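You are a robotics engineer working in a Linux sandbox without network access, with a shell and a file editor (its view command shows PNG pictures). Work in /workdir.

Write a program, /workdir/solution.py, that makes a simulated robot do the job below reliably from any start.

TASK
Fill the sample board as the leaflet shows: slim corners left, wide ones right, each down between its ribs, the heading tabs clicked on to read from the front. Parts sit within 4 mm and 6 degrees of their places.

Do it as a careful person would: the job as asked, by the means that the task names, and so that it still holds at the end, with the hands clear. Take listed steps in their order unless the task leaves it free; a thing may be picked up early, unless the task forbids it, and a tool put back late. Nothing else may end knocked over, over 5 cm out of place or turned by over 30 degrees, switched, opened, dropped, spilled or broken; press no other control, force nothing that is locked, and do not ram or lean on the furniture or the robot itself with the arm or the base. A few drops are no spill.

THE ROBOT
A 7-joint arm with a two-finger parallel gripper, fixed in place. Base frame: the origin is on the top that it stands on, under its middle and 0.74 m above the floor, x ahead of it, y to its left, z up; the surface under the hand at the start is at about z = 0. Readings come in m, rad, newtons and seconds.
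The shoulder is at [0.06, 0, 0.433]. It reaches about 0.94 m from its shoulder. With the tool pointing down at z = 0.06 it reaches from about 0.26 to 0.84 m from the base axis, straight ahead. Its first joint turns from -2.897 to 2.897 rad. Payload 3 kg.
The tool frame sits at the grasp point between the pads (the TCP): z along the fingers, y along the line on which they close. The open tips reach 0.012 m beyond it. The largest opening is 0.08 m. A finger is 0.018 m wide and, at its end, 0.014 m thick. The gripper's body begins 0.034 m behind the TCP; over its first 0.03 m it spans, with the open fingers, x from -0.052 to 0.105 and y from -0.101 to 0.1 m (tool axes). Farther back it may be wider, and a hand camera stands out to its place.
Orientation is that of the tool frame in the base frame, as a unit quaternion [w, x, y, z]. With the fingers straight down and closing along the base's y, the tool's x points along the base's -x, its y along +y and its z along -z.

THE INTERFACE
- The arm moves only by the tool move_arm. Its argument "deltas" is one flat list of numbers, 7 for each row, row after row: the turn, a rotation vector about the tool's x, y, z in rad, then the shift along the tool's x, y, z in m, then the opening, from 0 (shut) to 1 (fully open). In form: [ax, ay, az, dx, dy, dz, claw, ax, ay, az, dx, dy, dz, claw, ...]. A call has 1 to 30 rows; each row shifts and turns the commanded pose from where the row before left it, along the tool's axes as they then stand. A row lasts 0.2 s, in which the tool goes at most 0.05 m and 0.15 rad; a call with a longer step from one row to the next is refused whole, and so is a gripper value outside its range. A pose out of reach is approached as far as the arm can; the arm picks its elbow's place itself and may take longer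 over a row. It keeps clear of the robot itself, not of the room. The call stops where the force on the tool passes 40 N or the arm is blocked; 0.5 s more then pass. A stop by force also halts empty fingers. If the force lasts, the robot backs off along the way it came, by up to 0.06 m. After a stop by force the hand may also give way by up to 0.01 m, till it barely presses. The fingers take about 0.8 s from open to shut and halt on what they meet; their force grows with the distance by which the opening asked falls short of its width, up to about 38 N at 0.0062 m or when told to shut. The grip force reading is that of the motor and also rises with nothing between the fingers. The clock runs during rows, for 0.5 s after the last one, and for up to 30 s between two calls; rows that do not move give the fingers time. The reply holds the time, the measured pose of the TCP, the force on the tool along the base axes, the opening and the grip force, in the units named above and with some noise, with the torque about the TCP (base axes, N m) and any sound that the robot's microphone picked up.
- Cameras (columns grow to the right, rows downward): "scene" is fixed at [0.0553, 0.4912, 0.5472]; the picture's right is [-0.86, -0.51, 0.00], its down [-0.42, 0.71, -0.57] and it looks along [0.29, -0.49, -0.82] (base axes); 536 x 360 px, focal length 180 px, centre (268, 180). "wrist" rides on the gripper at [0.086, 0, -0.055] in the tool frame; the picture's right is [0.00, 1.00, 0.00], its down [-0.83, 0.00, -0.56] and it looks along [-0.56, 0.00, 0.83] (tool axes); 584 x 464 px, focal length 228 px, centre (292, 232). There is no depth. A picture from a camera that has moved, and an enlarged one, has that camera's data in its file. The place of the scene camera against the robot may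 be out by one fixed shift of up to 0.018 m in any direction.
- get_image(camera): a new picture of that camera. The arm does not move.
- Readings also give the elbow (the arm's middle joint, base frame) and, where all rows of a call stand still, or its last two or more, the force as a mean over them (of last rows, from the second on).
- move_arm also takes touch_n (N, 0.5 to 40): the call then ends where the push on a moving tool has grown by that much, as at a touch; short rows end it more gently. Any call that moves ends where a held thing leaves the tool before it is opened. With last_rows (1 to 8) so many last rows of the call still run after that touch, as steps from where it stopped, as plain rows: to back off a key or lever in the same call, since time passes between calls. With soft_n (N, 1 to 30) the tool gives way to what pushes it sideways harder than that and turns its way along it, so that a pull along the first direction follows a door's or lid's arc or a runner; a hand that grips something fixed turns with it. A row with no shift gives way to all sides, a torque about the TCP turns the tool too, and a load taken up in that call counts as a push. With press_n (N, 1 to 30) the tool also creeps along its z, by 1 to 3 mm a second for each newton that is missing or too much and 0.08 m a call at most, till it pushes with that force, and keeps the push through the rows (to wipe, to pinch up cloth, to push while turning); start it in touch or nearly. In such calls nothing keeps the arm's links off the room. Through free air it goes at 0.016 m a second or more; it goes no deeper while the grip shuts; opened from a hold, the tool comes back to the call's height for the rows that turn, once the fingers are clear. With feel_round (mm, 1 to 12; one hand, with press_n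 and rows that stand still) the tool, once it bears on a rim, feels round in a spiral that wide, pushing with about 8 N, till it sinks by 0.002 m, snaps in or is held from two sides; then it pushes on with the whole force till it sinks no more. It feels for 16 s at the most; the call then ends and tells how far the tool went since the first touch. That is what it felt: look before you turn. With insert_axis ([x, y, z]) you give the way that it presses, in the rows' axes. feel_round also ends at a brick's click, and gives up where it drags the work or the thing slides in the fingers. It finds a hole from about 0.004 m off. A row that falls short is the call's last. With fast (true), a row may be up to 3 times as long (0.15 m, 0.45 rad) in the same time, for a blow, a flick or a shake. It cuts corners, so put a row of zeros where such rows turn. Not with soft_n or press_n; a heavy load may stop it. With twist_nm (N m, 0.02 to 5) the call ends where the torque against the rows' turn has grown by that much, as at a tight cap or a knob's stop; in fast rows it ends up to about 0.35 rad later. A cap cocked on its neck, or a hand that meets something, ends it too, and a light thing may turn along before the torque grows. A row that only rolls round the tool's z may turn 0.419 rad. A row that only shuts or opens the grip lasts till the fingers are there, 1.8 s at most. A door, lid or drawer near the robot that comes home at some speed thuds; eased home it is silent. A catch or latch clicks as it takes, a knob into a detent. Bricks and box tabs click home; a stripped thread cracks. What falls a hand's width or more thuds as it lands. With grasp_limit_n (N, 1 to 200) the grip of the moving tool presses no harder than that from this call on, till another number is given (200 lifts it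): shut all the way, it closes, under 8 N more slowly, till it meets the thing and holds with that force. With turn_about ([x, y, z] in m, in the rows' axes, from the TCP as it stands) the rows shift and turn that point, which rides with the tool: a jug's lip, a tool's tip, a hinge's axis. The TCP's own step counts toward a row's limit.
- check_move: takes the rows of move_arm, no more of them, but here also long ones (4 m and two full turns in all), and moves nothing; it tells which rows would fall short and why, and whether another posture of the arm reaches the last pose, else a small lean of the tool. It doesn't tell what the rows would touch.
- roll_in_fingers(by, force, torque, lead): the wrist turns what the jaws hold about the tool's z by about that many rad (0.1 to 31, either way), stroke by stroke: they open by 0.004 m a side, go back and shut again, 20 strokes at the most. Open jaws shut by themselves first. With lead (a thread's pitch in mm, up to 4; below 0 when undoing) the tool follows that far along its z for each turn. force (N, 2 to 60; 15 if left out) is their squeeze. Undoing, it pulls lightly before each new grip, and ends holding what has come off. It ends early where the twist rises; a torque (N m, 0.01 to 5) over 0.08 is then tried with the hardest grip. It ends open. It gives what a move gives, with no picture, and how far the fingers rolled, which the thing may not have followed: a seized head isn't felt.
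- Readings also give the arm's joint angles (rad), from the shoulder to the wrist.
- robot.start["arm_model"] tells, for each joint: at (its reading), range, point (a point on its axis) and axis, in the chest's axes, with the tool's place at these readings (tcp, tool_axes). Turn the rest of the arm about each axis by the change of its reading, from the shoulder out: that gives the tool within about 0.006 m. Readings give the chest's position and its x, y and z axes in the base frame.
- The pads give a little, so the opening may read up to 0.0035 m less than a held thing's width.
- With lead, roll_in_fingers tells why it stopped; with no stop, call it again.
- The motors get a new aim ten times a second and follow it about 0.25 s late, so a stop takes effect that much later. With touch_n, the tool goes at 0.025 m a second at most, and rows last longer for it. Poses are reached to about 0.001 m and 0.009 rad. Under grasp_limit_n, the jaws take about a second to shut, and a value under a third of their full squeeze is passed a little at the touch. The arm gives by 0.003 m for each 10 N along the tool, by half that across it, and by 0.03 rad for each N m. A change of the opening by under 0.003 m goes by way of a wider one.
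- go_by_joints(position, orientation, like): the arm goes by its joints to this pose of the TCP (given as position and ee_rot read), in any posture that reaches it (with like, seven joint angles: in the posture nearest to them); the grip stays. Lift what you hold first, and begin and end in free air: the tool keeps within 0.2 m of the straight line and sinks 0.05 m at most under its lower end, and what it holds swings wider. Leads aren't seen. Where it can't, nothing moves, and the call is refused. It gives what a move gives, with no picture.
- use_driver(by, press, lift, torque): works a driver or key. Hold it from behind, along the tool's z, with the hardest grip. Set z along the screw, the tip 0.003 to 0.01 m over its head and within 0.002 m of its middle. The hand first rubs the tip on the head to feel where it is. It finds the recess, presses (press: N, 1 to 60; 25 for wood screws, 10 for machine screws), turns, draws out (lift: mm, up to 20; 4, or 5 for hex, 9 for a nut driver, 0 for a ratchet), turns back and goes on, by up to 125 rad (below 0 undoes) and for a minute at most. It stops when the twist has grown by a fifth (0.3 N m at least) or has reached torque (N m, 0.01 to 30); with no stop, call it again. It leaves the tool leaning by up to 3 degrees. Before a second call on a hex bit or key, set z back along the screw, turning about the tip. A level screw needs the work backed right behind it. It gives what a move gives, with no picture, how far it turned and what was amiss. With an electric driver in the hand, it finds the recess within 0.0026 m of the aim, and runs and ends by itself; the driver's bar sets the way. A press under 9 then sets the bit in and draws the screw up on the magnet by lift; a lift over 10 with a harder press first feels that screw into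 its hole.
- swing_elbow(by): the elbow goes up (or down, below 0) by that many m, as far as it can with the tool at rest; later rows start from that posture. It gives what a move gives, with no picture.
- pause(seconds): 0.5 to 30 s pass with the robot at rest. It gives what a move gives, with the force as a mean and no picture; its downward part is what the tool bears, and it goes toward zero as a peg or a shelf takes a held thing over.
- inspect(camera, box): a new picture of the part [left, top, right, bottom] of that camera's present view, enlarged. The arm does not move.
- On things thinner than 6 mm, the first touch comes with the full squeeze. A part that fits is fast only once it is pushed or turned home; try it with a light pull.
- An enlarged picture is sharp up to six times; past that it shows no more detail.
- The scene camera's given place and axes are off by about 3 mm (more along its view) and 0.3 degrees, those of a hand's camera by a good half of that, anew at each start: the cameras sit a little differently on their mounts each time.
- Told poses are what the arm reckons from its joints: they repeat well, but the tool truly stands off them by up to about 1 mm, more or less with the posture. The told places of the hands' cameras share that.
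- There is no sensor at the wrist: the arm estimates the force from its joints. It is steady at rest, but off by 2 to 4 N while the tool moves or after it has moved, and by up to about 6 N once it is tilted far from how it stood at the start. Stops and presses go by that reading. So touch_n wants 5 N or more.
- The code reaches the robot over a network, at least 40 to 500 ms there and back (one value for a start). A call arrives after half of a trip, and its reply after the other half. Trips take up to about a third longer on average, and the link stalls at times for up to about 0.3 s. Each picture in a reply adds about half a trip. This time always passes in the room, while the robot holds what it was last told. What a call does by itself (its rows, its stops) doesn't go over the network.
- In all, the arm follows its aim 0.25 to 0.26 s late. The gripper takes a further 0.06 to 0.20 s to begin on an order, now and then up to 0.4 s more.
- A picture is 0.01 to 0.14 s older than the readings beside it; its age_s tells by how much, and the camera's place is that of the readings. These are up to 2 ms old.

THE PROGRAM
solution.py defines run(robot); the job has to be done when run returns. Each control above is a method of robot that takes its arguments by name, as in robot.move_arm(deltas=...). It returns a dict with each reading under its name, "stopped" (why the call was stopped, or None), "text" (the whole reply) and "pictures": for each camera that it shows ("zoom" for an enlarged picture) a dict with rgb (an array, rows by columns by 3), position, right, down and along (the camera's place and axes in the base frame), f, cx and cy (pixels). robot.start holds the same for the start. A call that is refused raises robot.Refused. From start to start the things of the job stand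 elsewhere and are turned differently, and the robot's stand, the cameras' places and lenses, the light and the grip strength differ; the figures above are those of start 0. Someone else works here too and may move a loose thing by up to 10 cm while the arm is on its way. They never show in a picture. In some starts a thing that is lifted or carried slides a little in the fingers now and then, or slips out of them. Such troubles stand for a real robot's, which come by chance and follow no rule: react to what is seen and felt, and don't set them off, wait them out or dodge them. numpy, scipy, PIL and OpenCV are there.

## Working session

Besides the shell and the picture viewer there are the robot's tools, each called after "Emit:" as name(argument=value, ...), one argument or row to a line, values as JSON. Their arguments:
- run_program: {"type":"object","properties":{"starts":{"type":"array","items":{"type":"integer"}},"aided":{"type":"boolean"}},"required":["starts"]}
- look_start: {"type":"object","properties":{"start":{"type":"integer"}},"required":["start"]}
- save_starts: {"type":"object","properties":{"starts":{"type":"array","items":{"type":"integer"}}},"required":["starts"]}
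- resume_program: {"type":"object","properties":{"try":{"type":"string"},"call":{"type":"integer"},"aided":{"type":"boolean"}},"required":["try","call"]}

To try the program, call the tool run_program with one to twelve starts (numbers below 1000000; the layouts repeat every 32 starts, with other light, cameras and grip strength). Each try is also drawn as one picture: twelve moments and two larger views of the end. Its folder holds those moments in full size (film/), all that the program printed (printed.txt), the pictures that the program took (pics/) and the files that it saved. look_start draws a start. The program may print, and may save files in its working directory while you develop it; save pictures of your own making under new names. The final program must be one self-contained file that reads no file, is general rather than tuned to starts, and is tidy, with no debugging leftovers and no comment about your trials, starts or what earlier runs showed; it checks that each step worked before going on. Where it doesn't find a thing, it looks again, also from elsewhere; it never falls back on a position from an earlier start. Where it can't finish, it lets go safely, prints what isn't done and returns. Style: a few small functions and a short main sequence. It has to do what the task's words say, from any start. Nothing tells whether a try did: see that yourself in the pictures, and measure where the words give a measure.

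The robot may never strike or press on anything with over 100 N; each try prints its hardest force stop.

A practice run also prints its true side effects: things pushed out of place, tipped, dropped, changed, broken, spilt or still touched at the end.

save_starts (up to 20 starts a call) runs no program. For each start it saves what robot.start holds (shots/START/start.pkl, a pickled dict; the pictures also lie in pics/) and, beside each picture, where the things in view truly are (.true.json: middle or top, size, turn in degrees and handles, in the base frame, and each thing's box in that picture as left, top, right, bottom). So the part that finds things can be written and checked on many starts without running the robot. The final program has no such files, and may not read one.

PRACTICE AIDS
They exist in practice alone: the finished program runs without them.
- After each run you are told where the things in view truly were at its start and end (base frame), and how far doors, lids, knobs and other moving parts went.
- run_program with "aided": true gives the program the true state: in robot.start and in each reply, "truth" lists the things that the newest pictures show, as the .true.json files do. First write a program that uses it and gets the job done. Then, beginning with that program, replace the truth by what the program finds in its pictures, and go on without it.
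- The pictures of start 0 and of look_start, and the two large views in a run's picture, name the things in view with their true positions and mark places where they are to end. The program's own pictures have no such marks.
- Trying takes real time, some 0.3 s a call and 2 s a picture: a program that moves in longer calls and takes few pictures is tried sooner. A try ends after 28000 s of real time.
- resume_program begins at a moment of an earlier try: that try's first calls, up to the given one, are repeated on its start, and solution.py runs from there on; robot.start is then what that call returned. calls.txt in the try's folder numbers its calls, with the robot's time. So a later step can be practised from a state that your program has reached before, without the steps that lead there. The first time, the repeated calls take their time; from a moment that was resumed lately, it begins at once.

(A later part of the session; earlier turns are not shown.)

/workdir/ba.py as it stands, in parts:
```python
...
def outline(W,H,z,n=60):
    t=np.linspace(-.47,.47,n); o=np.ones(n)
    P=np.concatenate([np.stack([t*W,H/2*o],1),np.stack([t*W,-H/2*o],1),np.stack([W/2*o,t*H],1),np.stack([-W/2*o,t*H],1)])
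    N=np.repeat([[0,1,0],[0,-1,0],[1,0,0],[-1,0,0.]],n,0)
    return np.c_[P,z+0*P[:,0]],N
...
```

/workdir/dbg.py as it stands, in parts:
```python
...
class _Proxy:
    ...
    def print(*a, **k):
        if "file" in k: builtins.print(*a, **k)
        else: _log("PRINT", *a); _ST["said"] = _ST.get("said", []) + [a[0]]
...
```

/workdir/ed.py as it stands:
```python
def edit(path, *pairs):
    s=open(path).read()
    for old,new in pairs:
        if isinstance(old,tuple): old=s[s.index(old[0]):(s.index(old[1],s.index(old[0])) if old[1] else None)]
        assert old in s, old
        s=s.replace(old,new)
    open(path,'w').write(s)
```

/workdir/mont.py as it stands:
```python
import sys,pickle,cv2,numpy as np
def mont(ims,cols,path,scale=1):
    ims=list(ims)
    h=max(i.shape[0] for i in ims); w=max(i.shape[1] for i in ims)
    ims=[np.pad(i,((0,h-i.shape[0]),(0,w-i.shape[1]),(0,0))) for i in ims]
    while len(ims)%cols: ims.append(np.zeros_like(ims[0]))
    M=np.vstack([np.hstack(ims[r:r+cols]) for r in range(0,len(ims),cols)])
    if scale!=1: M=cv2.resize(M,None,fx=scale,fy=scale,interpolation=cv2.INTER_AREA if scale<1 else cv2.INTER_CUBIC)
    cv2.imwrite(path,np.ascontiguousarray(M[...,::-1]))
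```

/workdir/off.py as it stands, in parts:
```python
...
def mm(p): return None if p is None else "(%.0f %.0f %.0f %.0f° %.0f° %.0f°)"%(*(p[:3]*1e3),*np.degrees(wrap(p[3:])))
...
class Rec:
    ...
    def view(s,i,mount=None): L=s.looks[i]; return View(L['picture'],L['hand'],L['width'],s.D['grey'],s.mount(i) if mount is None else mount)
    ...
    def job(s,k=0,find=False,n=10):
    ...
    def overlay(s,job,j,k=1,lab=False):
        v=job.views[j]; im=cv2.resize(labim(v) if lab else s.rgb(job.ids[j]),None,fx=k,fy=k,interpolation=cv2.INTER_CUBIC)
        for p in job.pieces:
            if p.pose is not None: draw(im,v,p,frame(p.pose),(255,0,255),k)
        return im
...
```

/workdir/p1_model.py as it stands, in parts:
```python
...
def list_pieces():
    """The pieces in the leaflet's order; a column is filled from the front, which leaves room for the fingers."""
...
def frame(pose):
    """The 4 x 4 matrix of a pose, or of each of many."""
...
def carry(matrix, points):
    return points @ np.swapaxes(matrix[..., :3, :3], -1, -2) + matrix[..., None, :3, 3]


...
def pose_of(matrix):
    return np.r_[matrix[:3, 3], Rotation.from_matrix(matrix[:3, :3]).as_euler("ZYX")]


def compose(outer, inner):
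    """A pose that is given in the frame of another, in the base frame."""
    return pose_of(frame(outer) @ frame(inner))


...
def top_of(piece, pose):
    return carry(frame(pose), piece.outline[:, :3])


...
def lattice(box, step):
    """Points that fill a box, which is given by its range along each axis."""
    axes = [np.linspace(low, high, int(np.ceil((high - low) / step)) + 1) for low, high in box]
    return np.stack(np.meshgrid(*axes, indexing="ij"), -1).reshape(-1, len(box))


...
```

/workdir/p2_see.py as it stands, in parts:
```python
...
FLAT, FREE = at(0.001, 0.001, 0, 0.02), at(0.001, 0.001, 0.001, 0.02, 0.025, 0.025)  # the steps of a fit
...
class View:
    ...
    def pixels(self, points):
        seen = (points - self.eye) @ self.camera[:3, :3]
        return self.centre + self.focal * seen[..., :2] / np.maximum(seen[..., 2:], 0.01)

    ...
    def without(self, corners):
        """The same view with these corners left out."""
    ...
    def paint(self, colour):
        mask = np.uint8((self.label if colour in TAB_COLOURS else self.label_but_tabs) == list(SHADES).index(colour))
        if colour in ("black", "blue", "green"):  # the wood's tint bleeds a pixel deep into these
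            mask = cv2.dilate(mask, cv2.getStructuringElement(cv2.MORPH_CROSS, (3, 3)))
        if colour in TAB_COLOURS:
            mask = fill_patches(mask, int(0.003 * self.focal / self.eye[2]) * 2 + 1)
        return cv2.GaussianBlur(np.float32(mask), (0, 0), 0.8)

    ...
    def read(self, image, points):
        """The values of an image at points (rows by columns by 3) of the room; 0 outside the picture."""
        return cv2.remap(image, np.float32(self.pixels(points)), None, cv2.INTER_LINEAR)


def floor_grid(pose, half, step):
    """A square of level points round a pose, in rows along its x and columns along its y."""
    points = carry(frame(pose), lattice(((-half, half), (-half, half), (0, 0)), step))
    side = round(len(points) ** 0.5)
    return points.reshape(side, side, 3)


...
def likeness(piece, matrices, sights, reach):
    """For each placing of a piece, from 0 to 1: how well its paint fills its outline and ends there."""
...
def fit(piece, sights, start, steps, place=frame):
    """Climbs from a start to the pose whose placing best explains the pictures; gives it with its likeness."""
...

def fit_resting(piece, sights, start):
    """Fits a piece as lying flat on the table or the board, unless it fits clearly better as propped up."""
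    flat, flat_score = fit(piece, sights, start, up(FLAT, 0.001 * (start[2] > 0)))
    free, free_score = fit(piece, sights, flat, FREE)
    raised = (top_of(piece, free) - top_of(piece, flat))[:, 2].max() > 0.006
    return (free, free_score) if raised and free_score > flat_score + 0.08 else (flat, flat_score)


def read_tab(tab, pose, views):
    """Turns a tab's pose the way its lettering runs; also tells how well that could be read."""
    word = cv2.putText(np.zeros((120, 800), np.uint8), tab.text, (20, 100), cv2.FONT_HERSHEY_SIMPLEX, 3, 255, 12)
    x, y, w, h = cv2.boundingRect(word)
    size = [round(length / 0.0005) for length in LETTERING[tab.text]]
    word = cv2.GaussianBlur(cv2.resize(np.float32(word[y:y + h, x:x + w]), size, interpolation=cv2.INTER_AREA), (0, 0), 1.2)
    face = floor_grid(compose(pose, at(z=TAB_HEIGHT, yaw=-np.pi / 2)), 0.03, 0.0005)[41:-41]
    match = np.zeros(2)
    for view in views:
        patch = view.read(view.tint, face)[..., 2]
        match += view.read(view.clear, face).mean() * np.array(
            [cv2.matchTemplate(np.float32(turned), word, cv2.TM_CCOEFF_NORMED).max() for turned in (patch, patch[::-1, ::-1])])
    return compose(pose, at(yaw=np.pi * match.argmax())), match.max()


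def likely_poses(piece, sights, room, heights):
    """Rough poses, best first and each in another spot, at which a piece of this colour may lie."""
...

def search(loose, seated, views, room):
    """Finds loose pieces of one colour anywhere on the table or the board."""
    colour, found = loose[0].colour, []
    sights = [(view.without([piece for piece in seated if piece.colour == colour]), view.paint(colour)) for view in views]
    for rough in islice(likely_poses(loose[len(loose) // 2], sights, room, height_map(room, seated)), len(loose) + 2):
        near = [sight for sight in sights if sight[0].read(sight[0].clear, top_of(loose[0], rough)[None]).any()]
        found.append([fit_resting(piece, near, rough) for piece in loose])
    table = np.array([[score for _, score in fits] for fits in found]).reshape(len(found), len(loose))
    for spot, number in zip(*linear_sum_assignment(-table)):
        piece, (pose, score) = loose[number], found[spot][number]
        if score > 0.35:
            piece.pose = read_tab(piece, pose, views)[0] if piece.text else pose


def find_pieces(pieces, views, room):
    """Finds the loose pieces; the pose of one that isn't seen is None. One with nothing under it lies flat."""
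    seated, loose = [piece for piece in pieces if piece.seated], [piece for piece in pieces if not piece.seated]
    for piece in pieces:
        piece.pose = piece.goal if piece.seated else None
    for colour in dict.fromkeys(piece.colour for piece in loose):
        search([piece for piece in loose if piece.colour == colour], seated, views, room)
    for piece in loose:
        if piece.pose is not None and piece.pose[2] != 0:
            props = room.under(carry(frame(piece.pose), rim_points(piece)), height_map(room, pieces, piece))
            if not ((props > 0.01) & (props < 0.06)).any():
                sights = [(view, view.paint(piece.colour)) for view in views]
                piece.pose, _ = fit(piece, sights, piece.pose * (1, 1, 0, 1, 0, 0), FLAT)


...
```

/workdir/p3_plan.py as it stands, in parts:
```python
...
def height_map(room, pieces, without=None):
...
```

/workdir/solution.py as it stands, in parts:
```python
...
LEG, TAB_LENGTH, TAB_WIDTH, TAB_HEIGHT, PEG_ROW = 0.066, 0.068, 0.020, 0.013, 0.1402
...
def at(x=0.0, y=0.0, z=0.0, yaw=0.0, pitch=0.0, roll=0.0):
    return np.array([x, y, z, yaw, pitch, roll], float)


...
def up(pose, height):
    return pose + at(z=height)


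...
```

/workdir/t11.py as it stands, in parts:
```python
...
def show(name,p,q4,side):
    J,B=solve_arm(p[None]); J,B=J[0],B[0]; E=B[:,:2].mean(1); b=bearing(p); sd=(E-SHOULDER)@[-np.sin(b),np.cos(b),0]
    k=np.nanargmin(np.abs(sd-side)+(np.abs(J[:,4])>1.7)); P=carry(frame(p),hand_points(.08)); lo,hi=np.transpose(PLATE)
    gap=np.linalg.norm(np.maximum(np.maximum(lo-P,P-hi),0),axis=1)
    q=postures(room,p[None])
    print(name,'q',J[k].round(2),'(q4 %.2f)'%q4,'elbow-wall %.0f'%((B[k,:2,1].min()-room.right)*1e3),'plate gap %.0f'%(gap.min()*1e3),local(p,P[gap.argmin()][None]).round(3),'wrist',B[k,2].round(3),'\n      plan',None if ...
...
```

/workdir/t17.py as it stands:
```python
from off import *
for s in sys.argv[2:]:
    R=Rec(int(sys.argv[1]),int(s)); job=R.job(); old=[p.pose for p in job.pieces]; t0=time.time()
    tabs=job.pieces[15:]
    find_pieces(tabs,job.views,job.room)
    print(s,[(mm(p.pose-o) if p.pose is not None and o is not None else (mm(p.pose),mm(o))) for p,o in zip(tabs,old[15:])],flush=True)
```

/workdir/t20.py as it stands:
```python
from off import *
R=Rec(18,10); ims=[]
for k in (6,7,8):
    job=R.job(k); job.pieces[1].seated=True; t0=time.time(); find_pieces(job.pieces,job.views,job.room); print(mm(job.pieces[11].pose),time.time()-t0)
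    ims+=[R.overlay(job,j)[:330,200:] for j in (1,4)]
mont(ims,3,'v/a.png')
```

```bash
cd /workdir && cat > t21.py <<'E'
from off import *
R=Rec(18,10); job=R.job(8); job.pieces[1].seated=True; p=job.pieces[11]
for q in job.pieces:
    if q.seated: q.pose=q.goal
print([ (t['centre'],t['yaw'],t['tilt']) for i in job.ids for t in R.looks[i]['truth'] if t['name'].startswith('wide brown')][:1])
same=[q for q in job.pieces if q.seated and q.colour=='brown']
for name,sights in (('masked',[(v.without(same),v.paint('brown')) for v in job.views]),('plain',[(v,v.paint('brown')) for v in job.views])):
  for z in (.014,.019,.023,.027,.031,.035):
    pose,s=fit(p,sights,at(.246,.396,z,2.4),FLAT); f,s2=fit(p,sights,pose,FREE); print(name,mm(pose),round(s,3),mm(f),round(s2,3))
ims=[]
p.pose=fit(p,sights,at(.246,.396,.031,2.4),FLAT)[0]
for j in (1,2,4,5,6):
    v=job.views[j]; c=np.int32(v.pixels(carry(frame(p.pose),np.array([[.025,.025,.01]])))[0]); h=70
    for lab in (0,1):
        ims.append(cv2.copyMakeBorder(R.overlay(job,j,2,lab),2*h,2*h,2*h,2*h,0)[2*c[1]:2*c[1]+4*h,2*c[0]:2*c[0]+4*h])
mont(ims[::2]+ims[1::2],5,'v/a.png')
E
python t21.py
```

```text
[([0.216, 0.4, 0.038], -84.0, 23)]
masked (247 402 14 140° 0° 0°) 0.388 (247 398 23 142° 3° 6°) 0.543
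masked (247 401 19 142° 0° 0°) 0.489 (248 399 27 143° 8° 1°) 0.554
masked (248 399 23 142° 0° 0°) 0.486 (248 399 30 143° 11° 2°) 0.551
masked (247 400 27 144° 0° 0°) 0.425 (248 399 27 143° 8° 0°) 0.555
masked (247 399 31 143° 0° 0°) 0.379 (247 398 22 142° 3° 9°) 0.544
masked (248 398 35 143° 0° 0°) 0.279 (248 399 29 142° 10° 2°) 0.552
plain (247 404 14 143° 0° 0°) 0.219 (246 397 25 143° 12° 20°) 0.529
plain (250 404 19 148° 0° 0°) 0.222 (251 404 24 147° 5° -6°) 0.238
plain (248 398 23 141° 0° 0°) 0.196 (246 397 26 142° 12° 20°) 0.53
plain (243 399 27 134° 0° 0°) 0.223 (246 397 25 142° 11° 20°) 0.526
plain (243 400 31 137° 0° 0°) 0.231 (246 397 26 142° 12° 20°) 0.53
plain (245 397 35 134° 0° 0°) 0.222 (246 397 26 142° 12° 20°) 0.53
```

View /workdir/v/a.png

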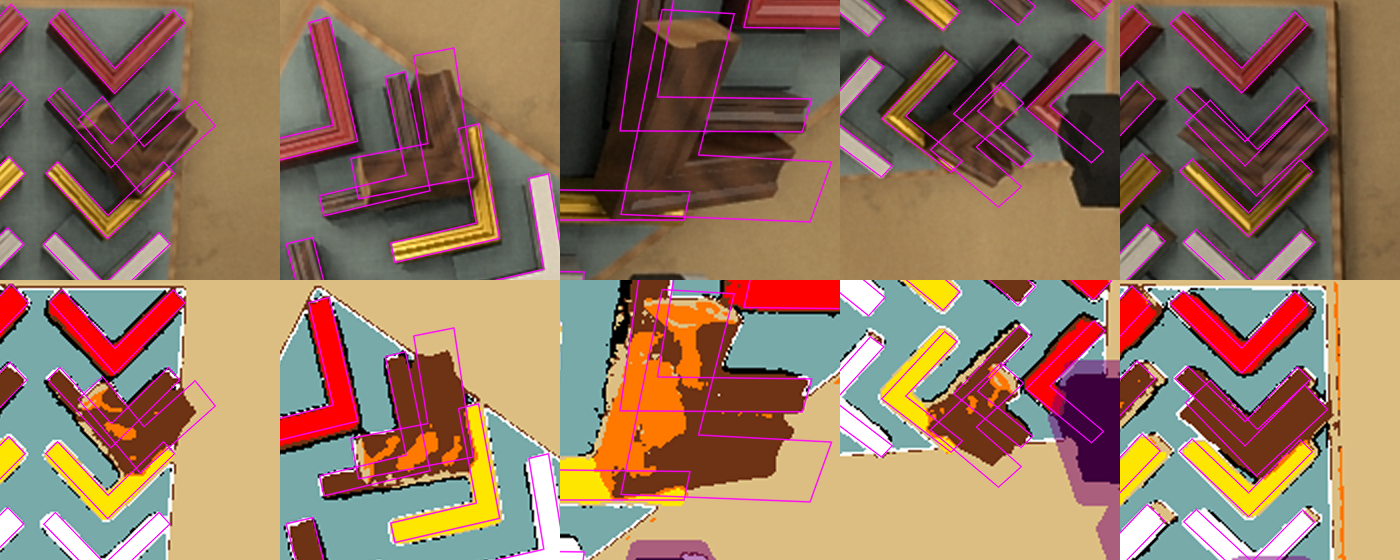

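```bash
cd /workdir && python - <<'E'
from ed import edit
edit('p2_see.py',
(('def fit_resting(','def read_tab('),'''def fit_resting(piece, sights, start):
    """Fits a piece as lying flat on the table or the board, unless it fits clearly better as propped up."""
    flat, flat_score = fit(piece, sights, start, up(FLAT, 0.001 * (start[2] > 0)))
    free, free_score = fit(piece, sights, flat, FREE)
    raised = np.abs(top_of(piece, free) - top_of(piece, flat))[:, 2].max() > 0.006
    return free if raised and free_score > flat_score + 0.08 else flat


'''),
(('def search(loose','def find_pieces('),'''def search(loose, seated, views, room):
    """Finds loose pieces of one colour anywhere on the table or the board."""
    colour, poses = loose[0].colour, []
    sights = [(view, view.paint(colour)) for view in views]
    rest = [(view.without([piece for piece in seated if piece.colour == colour]), paint) for view, paint in sights]
    for rough in islice(likely_poses(loose[len(loose) // 2], rest, room, height_map(room, seated)), len(loose) + 2):
        near = [sight for sight in sights if sight[0].read(sight[0].clear, top_of(loose[0], rough)[None]).any()]
        poses.append([fit_resting(piece, near, rough) for piece in loose])
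    if poses:
        scores = np.array([likeness(piece, frame(spots), rest, 0.003) for piece, spots in zip(loose, np.swapaxes(poses, 0, 1))])
        for number, spot in zip(*linear_sum_assignment(-scores)):
            piece, pose = loose[number], poses[spot][number]
            if scores[number, spot] > 0.35:
                piece.pose = read_tab(piece, pose, views)[0] if piece.text else pose


'''))
E
python t20.py; sed -i 's/^    tabs=job.pieces\[15:\]/    tabs=job.pieces/; s/for p,o in zip(tabs,old\[15:\])\]/for p,o in zip(tabs,old) if p.pose is None or o is None or apart(p,p.pose,o)>.002 or abs(p.pose[2]-o[2])>.001]/' t17.py; (python t17.py 16 0 1 2 3 4 6 > /tmp/a.txt 2>&1 &  python t17.py 16 7 8 9 10 11 12 > /tmp/b.txt 2>&1; wait); cat /tmp/a.txt /tmp/b.txt
```

```text
(512 683 0 132° 0° 0°) 5.854255676269531
(239 387 31 137° 0° 0°) 6.073348522186279
(246 397 26 143° 12° 20°) 6.55827260017395
0 []
1 []
2 []
3 ['(-3 -2 0 -3° 0° 0°)', '(5 3 0 4° 0° 0°)']
4 []
6 ['(1 6 0 -2° 0° 0°)']
7 []
8 []
9 []
10 []
11 []
12 []
```

```bash
cd /workdir && cat > t22.py <<'E'
from off import *
from collections import defaultdict
def relief(corner,pose,view,show=None):
    leg = lattice(((corner.width + 0.002, LEG - 0.004), (0.002, corner.width - 0.002), (0.016, 0.016)), 0.0005)
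    out=[]
    for points in (leg, leg[:, [1, 0, 2]]):
        points=carry(frame(pose),points).reshape(-1,len(np.unique(leg[:,1])),3)
        im=view.read(view.tint,points)[...,2]; c=view.read(view.clear,points).mean()
        pr=im.mean(0); 
        out.append((np.median(np.abs(np.diff(pr)))*1e3, np.abs(np.diff(pr))[2:-2].mean()*1e3,c))
        if show is not None: show.append(im)
    return out
if __name__=='__main__':
  D=defaultdict(list); P={p.name:p for p in list_pieces()}
  for run,s in [(18,5),(18,7),(18,2),(18,10),(17,5),(17,10),(17,2),(17,7)]:
    R=Rec(run,s)
    for i,F in R.fits.items():
        if F['piece'] in P and not P[F['piece']].text and not F['held'] and F['fit'][2]==0 and F['score']>.4:
            r=relief(P[F['piece']],F['fit'],R.view(i)); D[F['piece']].append((round(max(a[0] for a in r),1),round(min(a[0] for a in r),1),f'{run}/{s}/{i}'))
  for k in P:
    if k in D: print(k[:-7],' '.join(f'{a:.0f}/{b:.0f}' for a,b,c in sorted(D[k])),sorted(D[k])[0][2])
E
python t22.py
```

```text
slim red 40/26 41/30 45/19 46/34 51/50 52/46 52/44 53/28 18/5/11
slim brown 36/30 39/38 45/20 50/30 51/26 53/44 56/50 60/33 62/33 85/57 89/34 94/42 101/54 18/7/14
slim gold 42/17 52/49 54/54 60/54 60/34 60/48 64/39 67/39 72/46 75/57 18/7/19
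slim white 19/11 20/16 25/19 26/18 26/10 27/17 28/14 28/9 31/20 35/19 17/2/43
slim black 26/22 29/28 34/32 40/26 44/37 48/28 52/44 56/31 72/37 90/42 18/2/35
medium red 18/9 19/10 23/17 28/20 29/22 39/34 42/32 44/27 17/7/47
medium brown 17/12 17/14 22/20 23/19 23/18 27/20 29/16 38/35 17/7/61
medium gold 23/22 23/20 23/21 29/18 29/10 44/13 66/59 86/69 17/2/75
medium white 14/12 14/9 16/10 16/9 18/13 19/19 33/10 44/17 17/2/88
medium black 16/13 22/16 26/15 28/22 28/27 30/12 32/23 32/32 37/17 42/21 43/36 59/52 68/41 73/70 81/54 96/49 17/10/59
wide red 12/11 12/9 15/14 15/14 16/16 16/12 17/13 18/11 18/12 19/13 21/10 23/13 23/17 23/18 23/16 23/16 26/25 29/15 18/10/104
wide brown 12/6 12/12 14/6 14/11 15/4 16/13 17/5 20/20 22/14 23/19 23/13 24/13 24/24 25/23 25/24 26/20 27/10 28/20 29/28 30/16 18/2/78
wide gold 12/8 16/13 17/10 20/14 22/13 26/12 27/17 27/15 17/2/177
wide white 7/6 7/6 8/8 9/3 9/5 9/3 10/4 11/3 11/5 12/8 18/2/84
wide black 17/13 18/17 24/13 26/12 26/12 28/14 29/14 29/16 30/12 17/5/76
```

```bash
cd /workdir && cat > t23.py <<'E'
from off import *
P={p.name:p for p in list_pieces()}; ims=[]
for a in sys.argv[1:]:
    run,s,i=map(int,a.split('/')); R=Rec(run,s); F=R.fits[i]; v=R.view(i); p=P[F['piece']]
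    g=floor_grid(compose(F['fit'],at(.033,.033,.016)),.04,.0003)
    t=v.read(v.tint,g)[...,2]; m=np.median(t[60:240,30:55]); im=np.uint8(np.clip(128+(t-m)*250,0,255)); im=np.dstack([im]*3)
    cv2.polylines(im,[np.int32((p.outline[:,1::-1]+.007)/.0003)],True,(255,0,255),1); cv2.putText(im,a,(120,250),0,.6,(0,255,0),2); ims.append(im)
mont(ims,6,'v/a.png')
E
python t23.py 18/10/31 18/10/20 17/2/43 18/2/84 18/2/78 18/10/104 17/2/177 17/5/76 17/10/59 18/2/35 17/7/61 17/7/47
```

```text
(no output)
```

View /workdir/v/a.png

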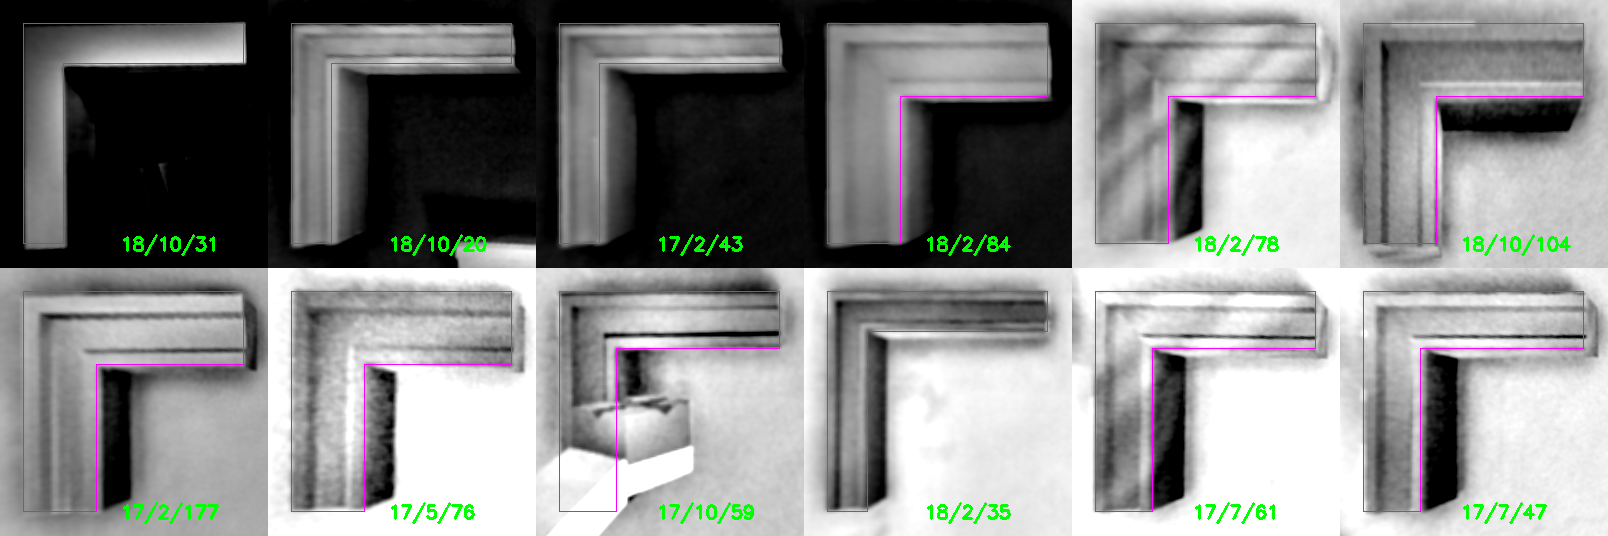

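```bash
cd /workdir && cat > t22.py <<'E'
from off import *
from collections import defaultdict
def relief(corner,pose,view):
    """How dark the darkest line along a corner's legs is; its back has none."""
    face = floor_grid(compose(pose, at(LEG / 2, LEG / 2, 0.016)), LEG / 2, 0.0005)
    light, width = view.read(view.tint, face)[..., 2], round(corner.width / 0.0005)
    lines = []
    for legs in (light, light.T):
        slope = np.diff(np.median(legs[width:-8, :width + 1], 0))
        profile = np.cumsum(slope - np.median(slope))
        lines.append((np.minimum(profile[:-6], profile[6:]) - profile[3:-3]).max())
    return lines
if __name__=='__main__':
  D=defaultdict(list); P={p.name:p for p in list_pieces()}
  for run,s in [(18,5),(18,7),(18,2),(18,10),(17,5),(17,10),(17,2),(17,7)]:
    R=Rec(run,s)
    for i,F in R.fits.items():
        if F['piece'] in P and not P[F['piece']].text and not F['held'] and F['fit'][2]==0 and F['score']>.4:
            r=np.array(relief(P[F['piece']],F['fit'],R.view(i)))*1e3; D[F['piece']].append((r.max(),r.min(),f'{run}/{s}/{i}'))
  for k in P:
    if k in D: print(k[:-7],' '.join(f'{a:.0f}/{b:.0f}' for a,b,c in sorted(D[k])[:10]),sorted(D[k])[0][2])
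E
python t22.py
```

```text
slim red 120/111 161/157 166/137 187/156 213/209 217/177 235/152 237/186 18/5/11
slim brown 201/135 205/138 206/118 207/167 224/161 232/96 250/185 257/109 329/130 448/149 17/5/14
slim gold 341/225 407/174 539/363 541/463 542/430 550/549 583/366 588/530 725/361 751/392 18/5/17
slim white 7/7 90/54 106/31 116/71 117/65 143/29 152/78 157/59 158/81 194/64 18/10/31
slim black 172/167 181/117 195/102 216/187 219/140 224/201 229/213 239/209 279/221 294/243 18/10/44
medium red 249/142 254/189 357/148 358/113 445/221 463/95 481/189 562/92 17/5/36
medium brown 252/104 277/100 287/79 303/125 405/307 448/57 488/193 502/57 17/5/39
medium gold 441/91 448/51 460/18 469/54 541/93 583/441 599/78 897/491 17/2/75
medium white 142/105 144/99 150/43 156/32 217/129 226/68 233/40 259/30 17/5/45
medium black 230/166 272/193 296/274 311/161 317/107 364/243 420/406 424/197 456/77 506/338 18/10/60
wide red 104/98 110/87 122/57 170/62 175/58 186/53 198/105 199/29 199/39 220/54 18/5/41
wide brown 136/89 138/64 153/80 160/57 161/102 163/41 176/28 183/137 186/165 199/22 18/7/71
wide gold 331/72 362/83 378/61 419/79 469/215 471/80 473/229 476/143 18/2/81
wide white 94/24 97/8 97/32 116/24 122/17 124/12 125/12 127/28 155/15 162/19 17/10/126
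wide black 101/59 104/85 114/79 122/71 123/57 155/96 158/85 160/85 190/85 18/7/90
```

```bash
cd /workdir && cat > t24.py <<'E'
from off import *
P={p.name:p for p in list_pieces()}; out=[]
for run,s in [(18,5),(18,7),(18,2),(18,10),(17,5),(17,10),(17,2),(17,7)]:
    R=Rec(run,s)
    for i,F in R.fits.items():
        if F['piece'] in P and P[F['piece']].text and not F['held'] and F['fit'][2]==0 and F['score']>.4:
            v=R.view(i); p=P[F['piece']]; m=read_tab(p,F['fit'],[v])[1]
            face = floor_grid(compose(F['fit'], at(z=TAB_HEIGHT, yaw=-np.pi / 2)), 0.03, 0.0005)[41:-41]
            c=v.read(v.clear,face).mean(); out.append((round(m/max(c,.01),2),round(float(c),2),p.text,f'{run}/{s}/{i}',round(float(pose_of(R.looks[i]['hand'])[4]),2)))
print(len(out))
for o in sorted(out)[:14]: print(o)
print([o for o in out if o[1]<.9])
E
python t24.py
```

```text
202
(np.float64(0.2), 1.0, 'WIDE', '17/7/248', 0.0)
(np.float64(0.2), 1.0, 'WIDE', '17/7/252', 0.0)
(np.float64(0.2), 1.0, 'WIDE', '17/7/268', 0.0)
(np.float64(0.2), 1.0, 'WIDE', '17/7/270', 0.0)
(np.float64(0.23), 1.0, 'WIDE', '17/7/250', -0.0)
(np.float64(0.24), 1.0, 'WIDE', '17/7/264', -0.0)
(np.float64(0.24), 1.0, 'WIDE', '17/7/266', -0.0)
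(np.float64(0.25), 1.0, 'WIDE', '17/7/246', 0.0)
(np.float64(0.6), 1.0, 'WIDE', '17/5/131', 0.0)
(np.float64(0.64), 1.0, 'MEDIUM', '17/5/116', 0.0)
(np.float64(0.64), 1.0, 'MEDIUM', '17/5/117', -0.0)
(np.float64(0.64), 1.0, 'MEDIUM', '18/2/140', 0.29)
(np.float64(0.64), 1.0, 'MEDIUM', '18/5/100', -0.0)
(np.float64(0.65), 1.0, 'MEDIUM', '18/5/99', 0.0)
[]
```

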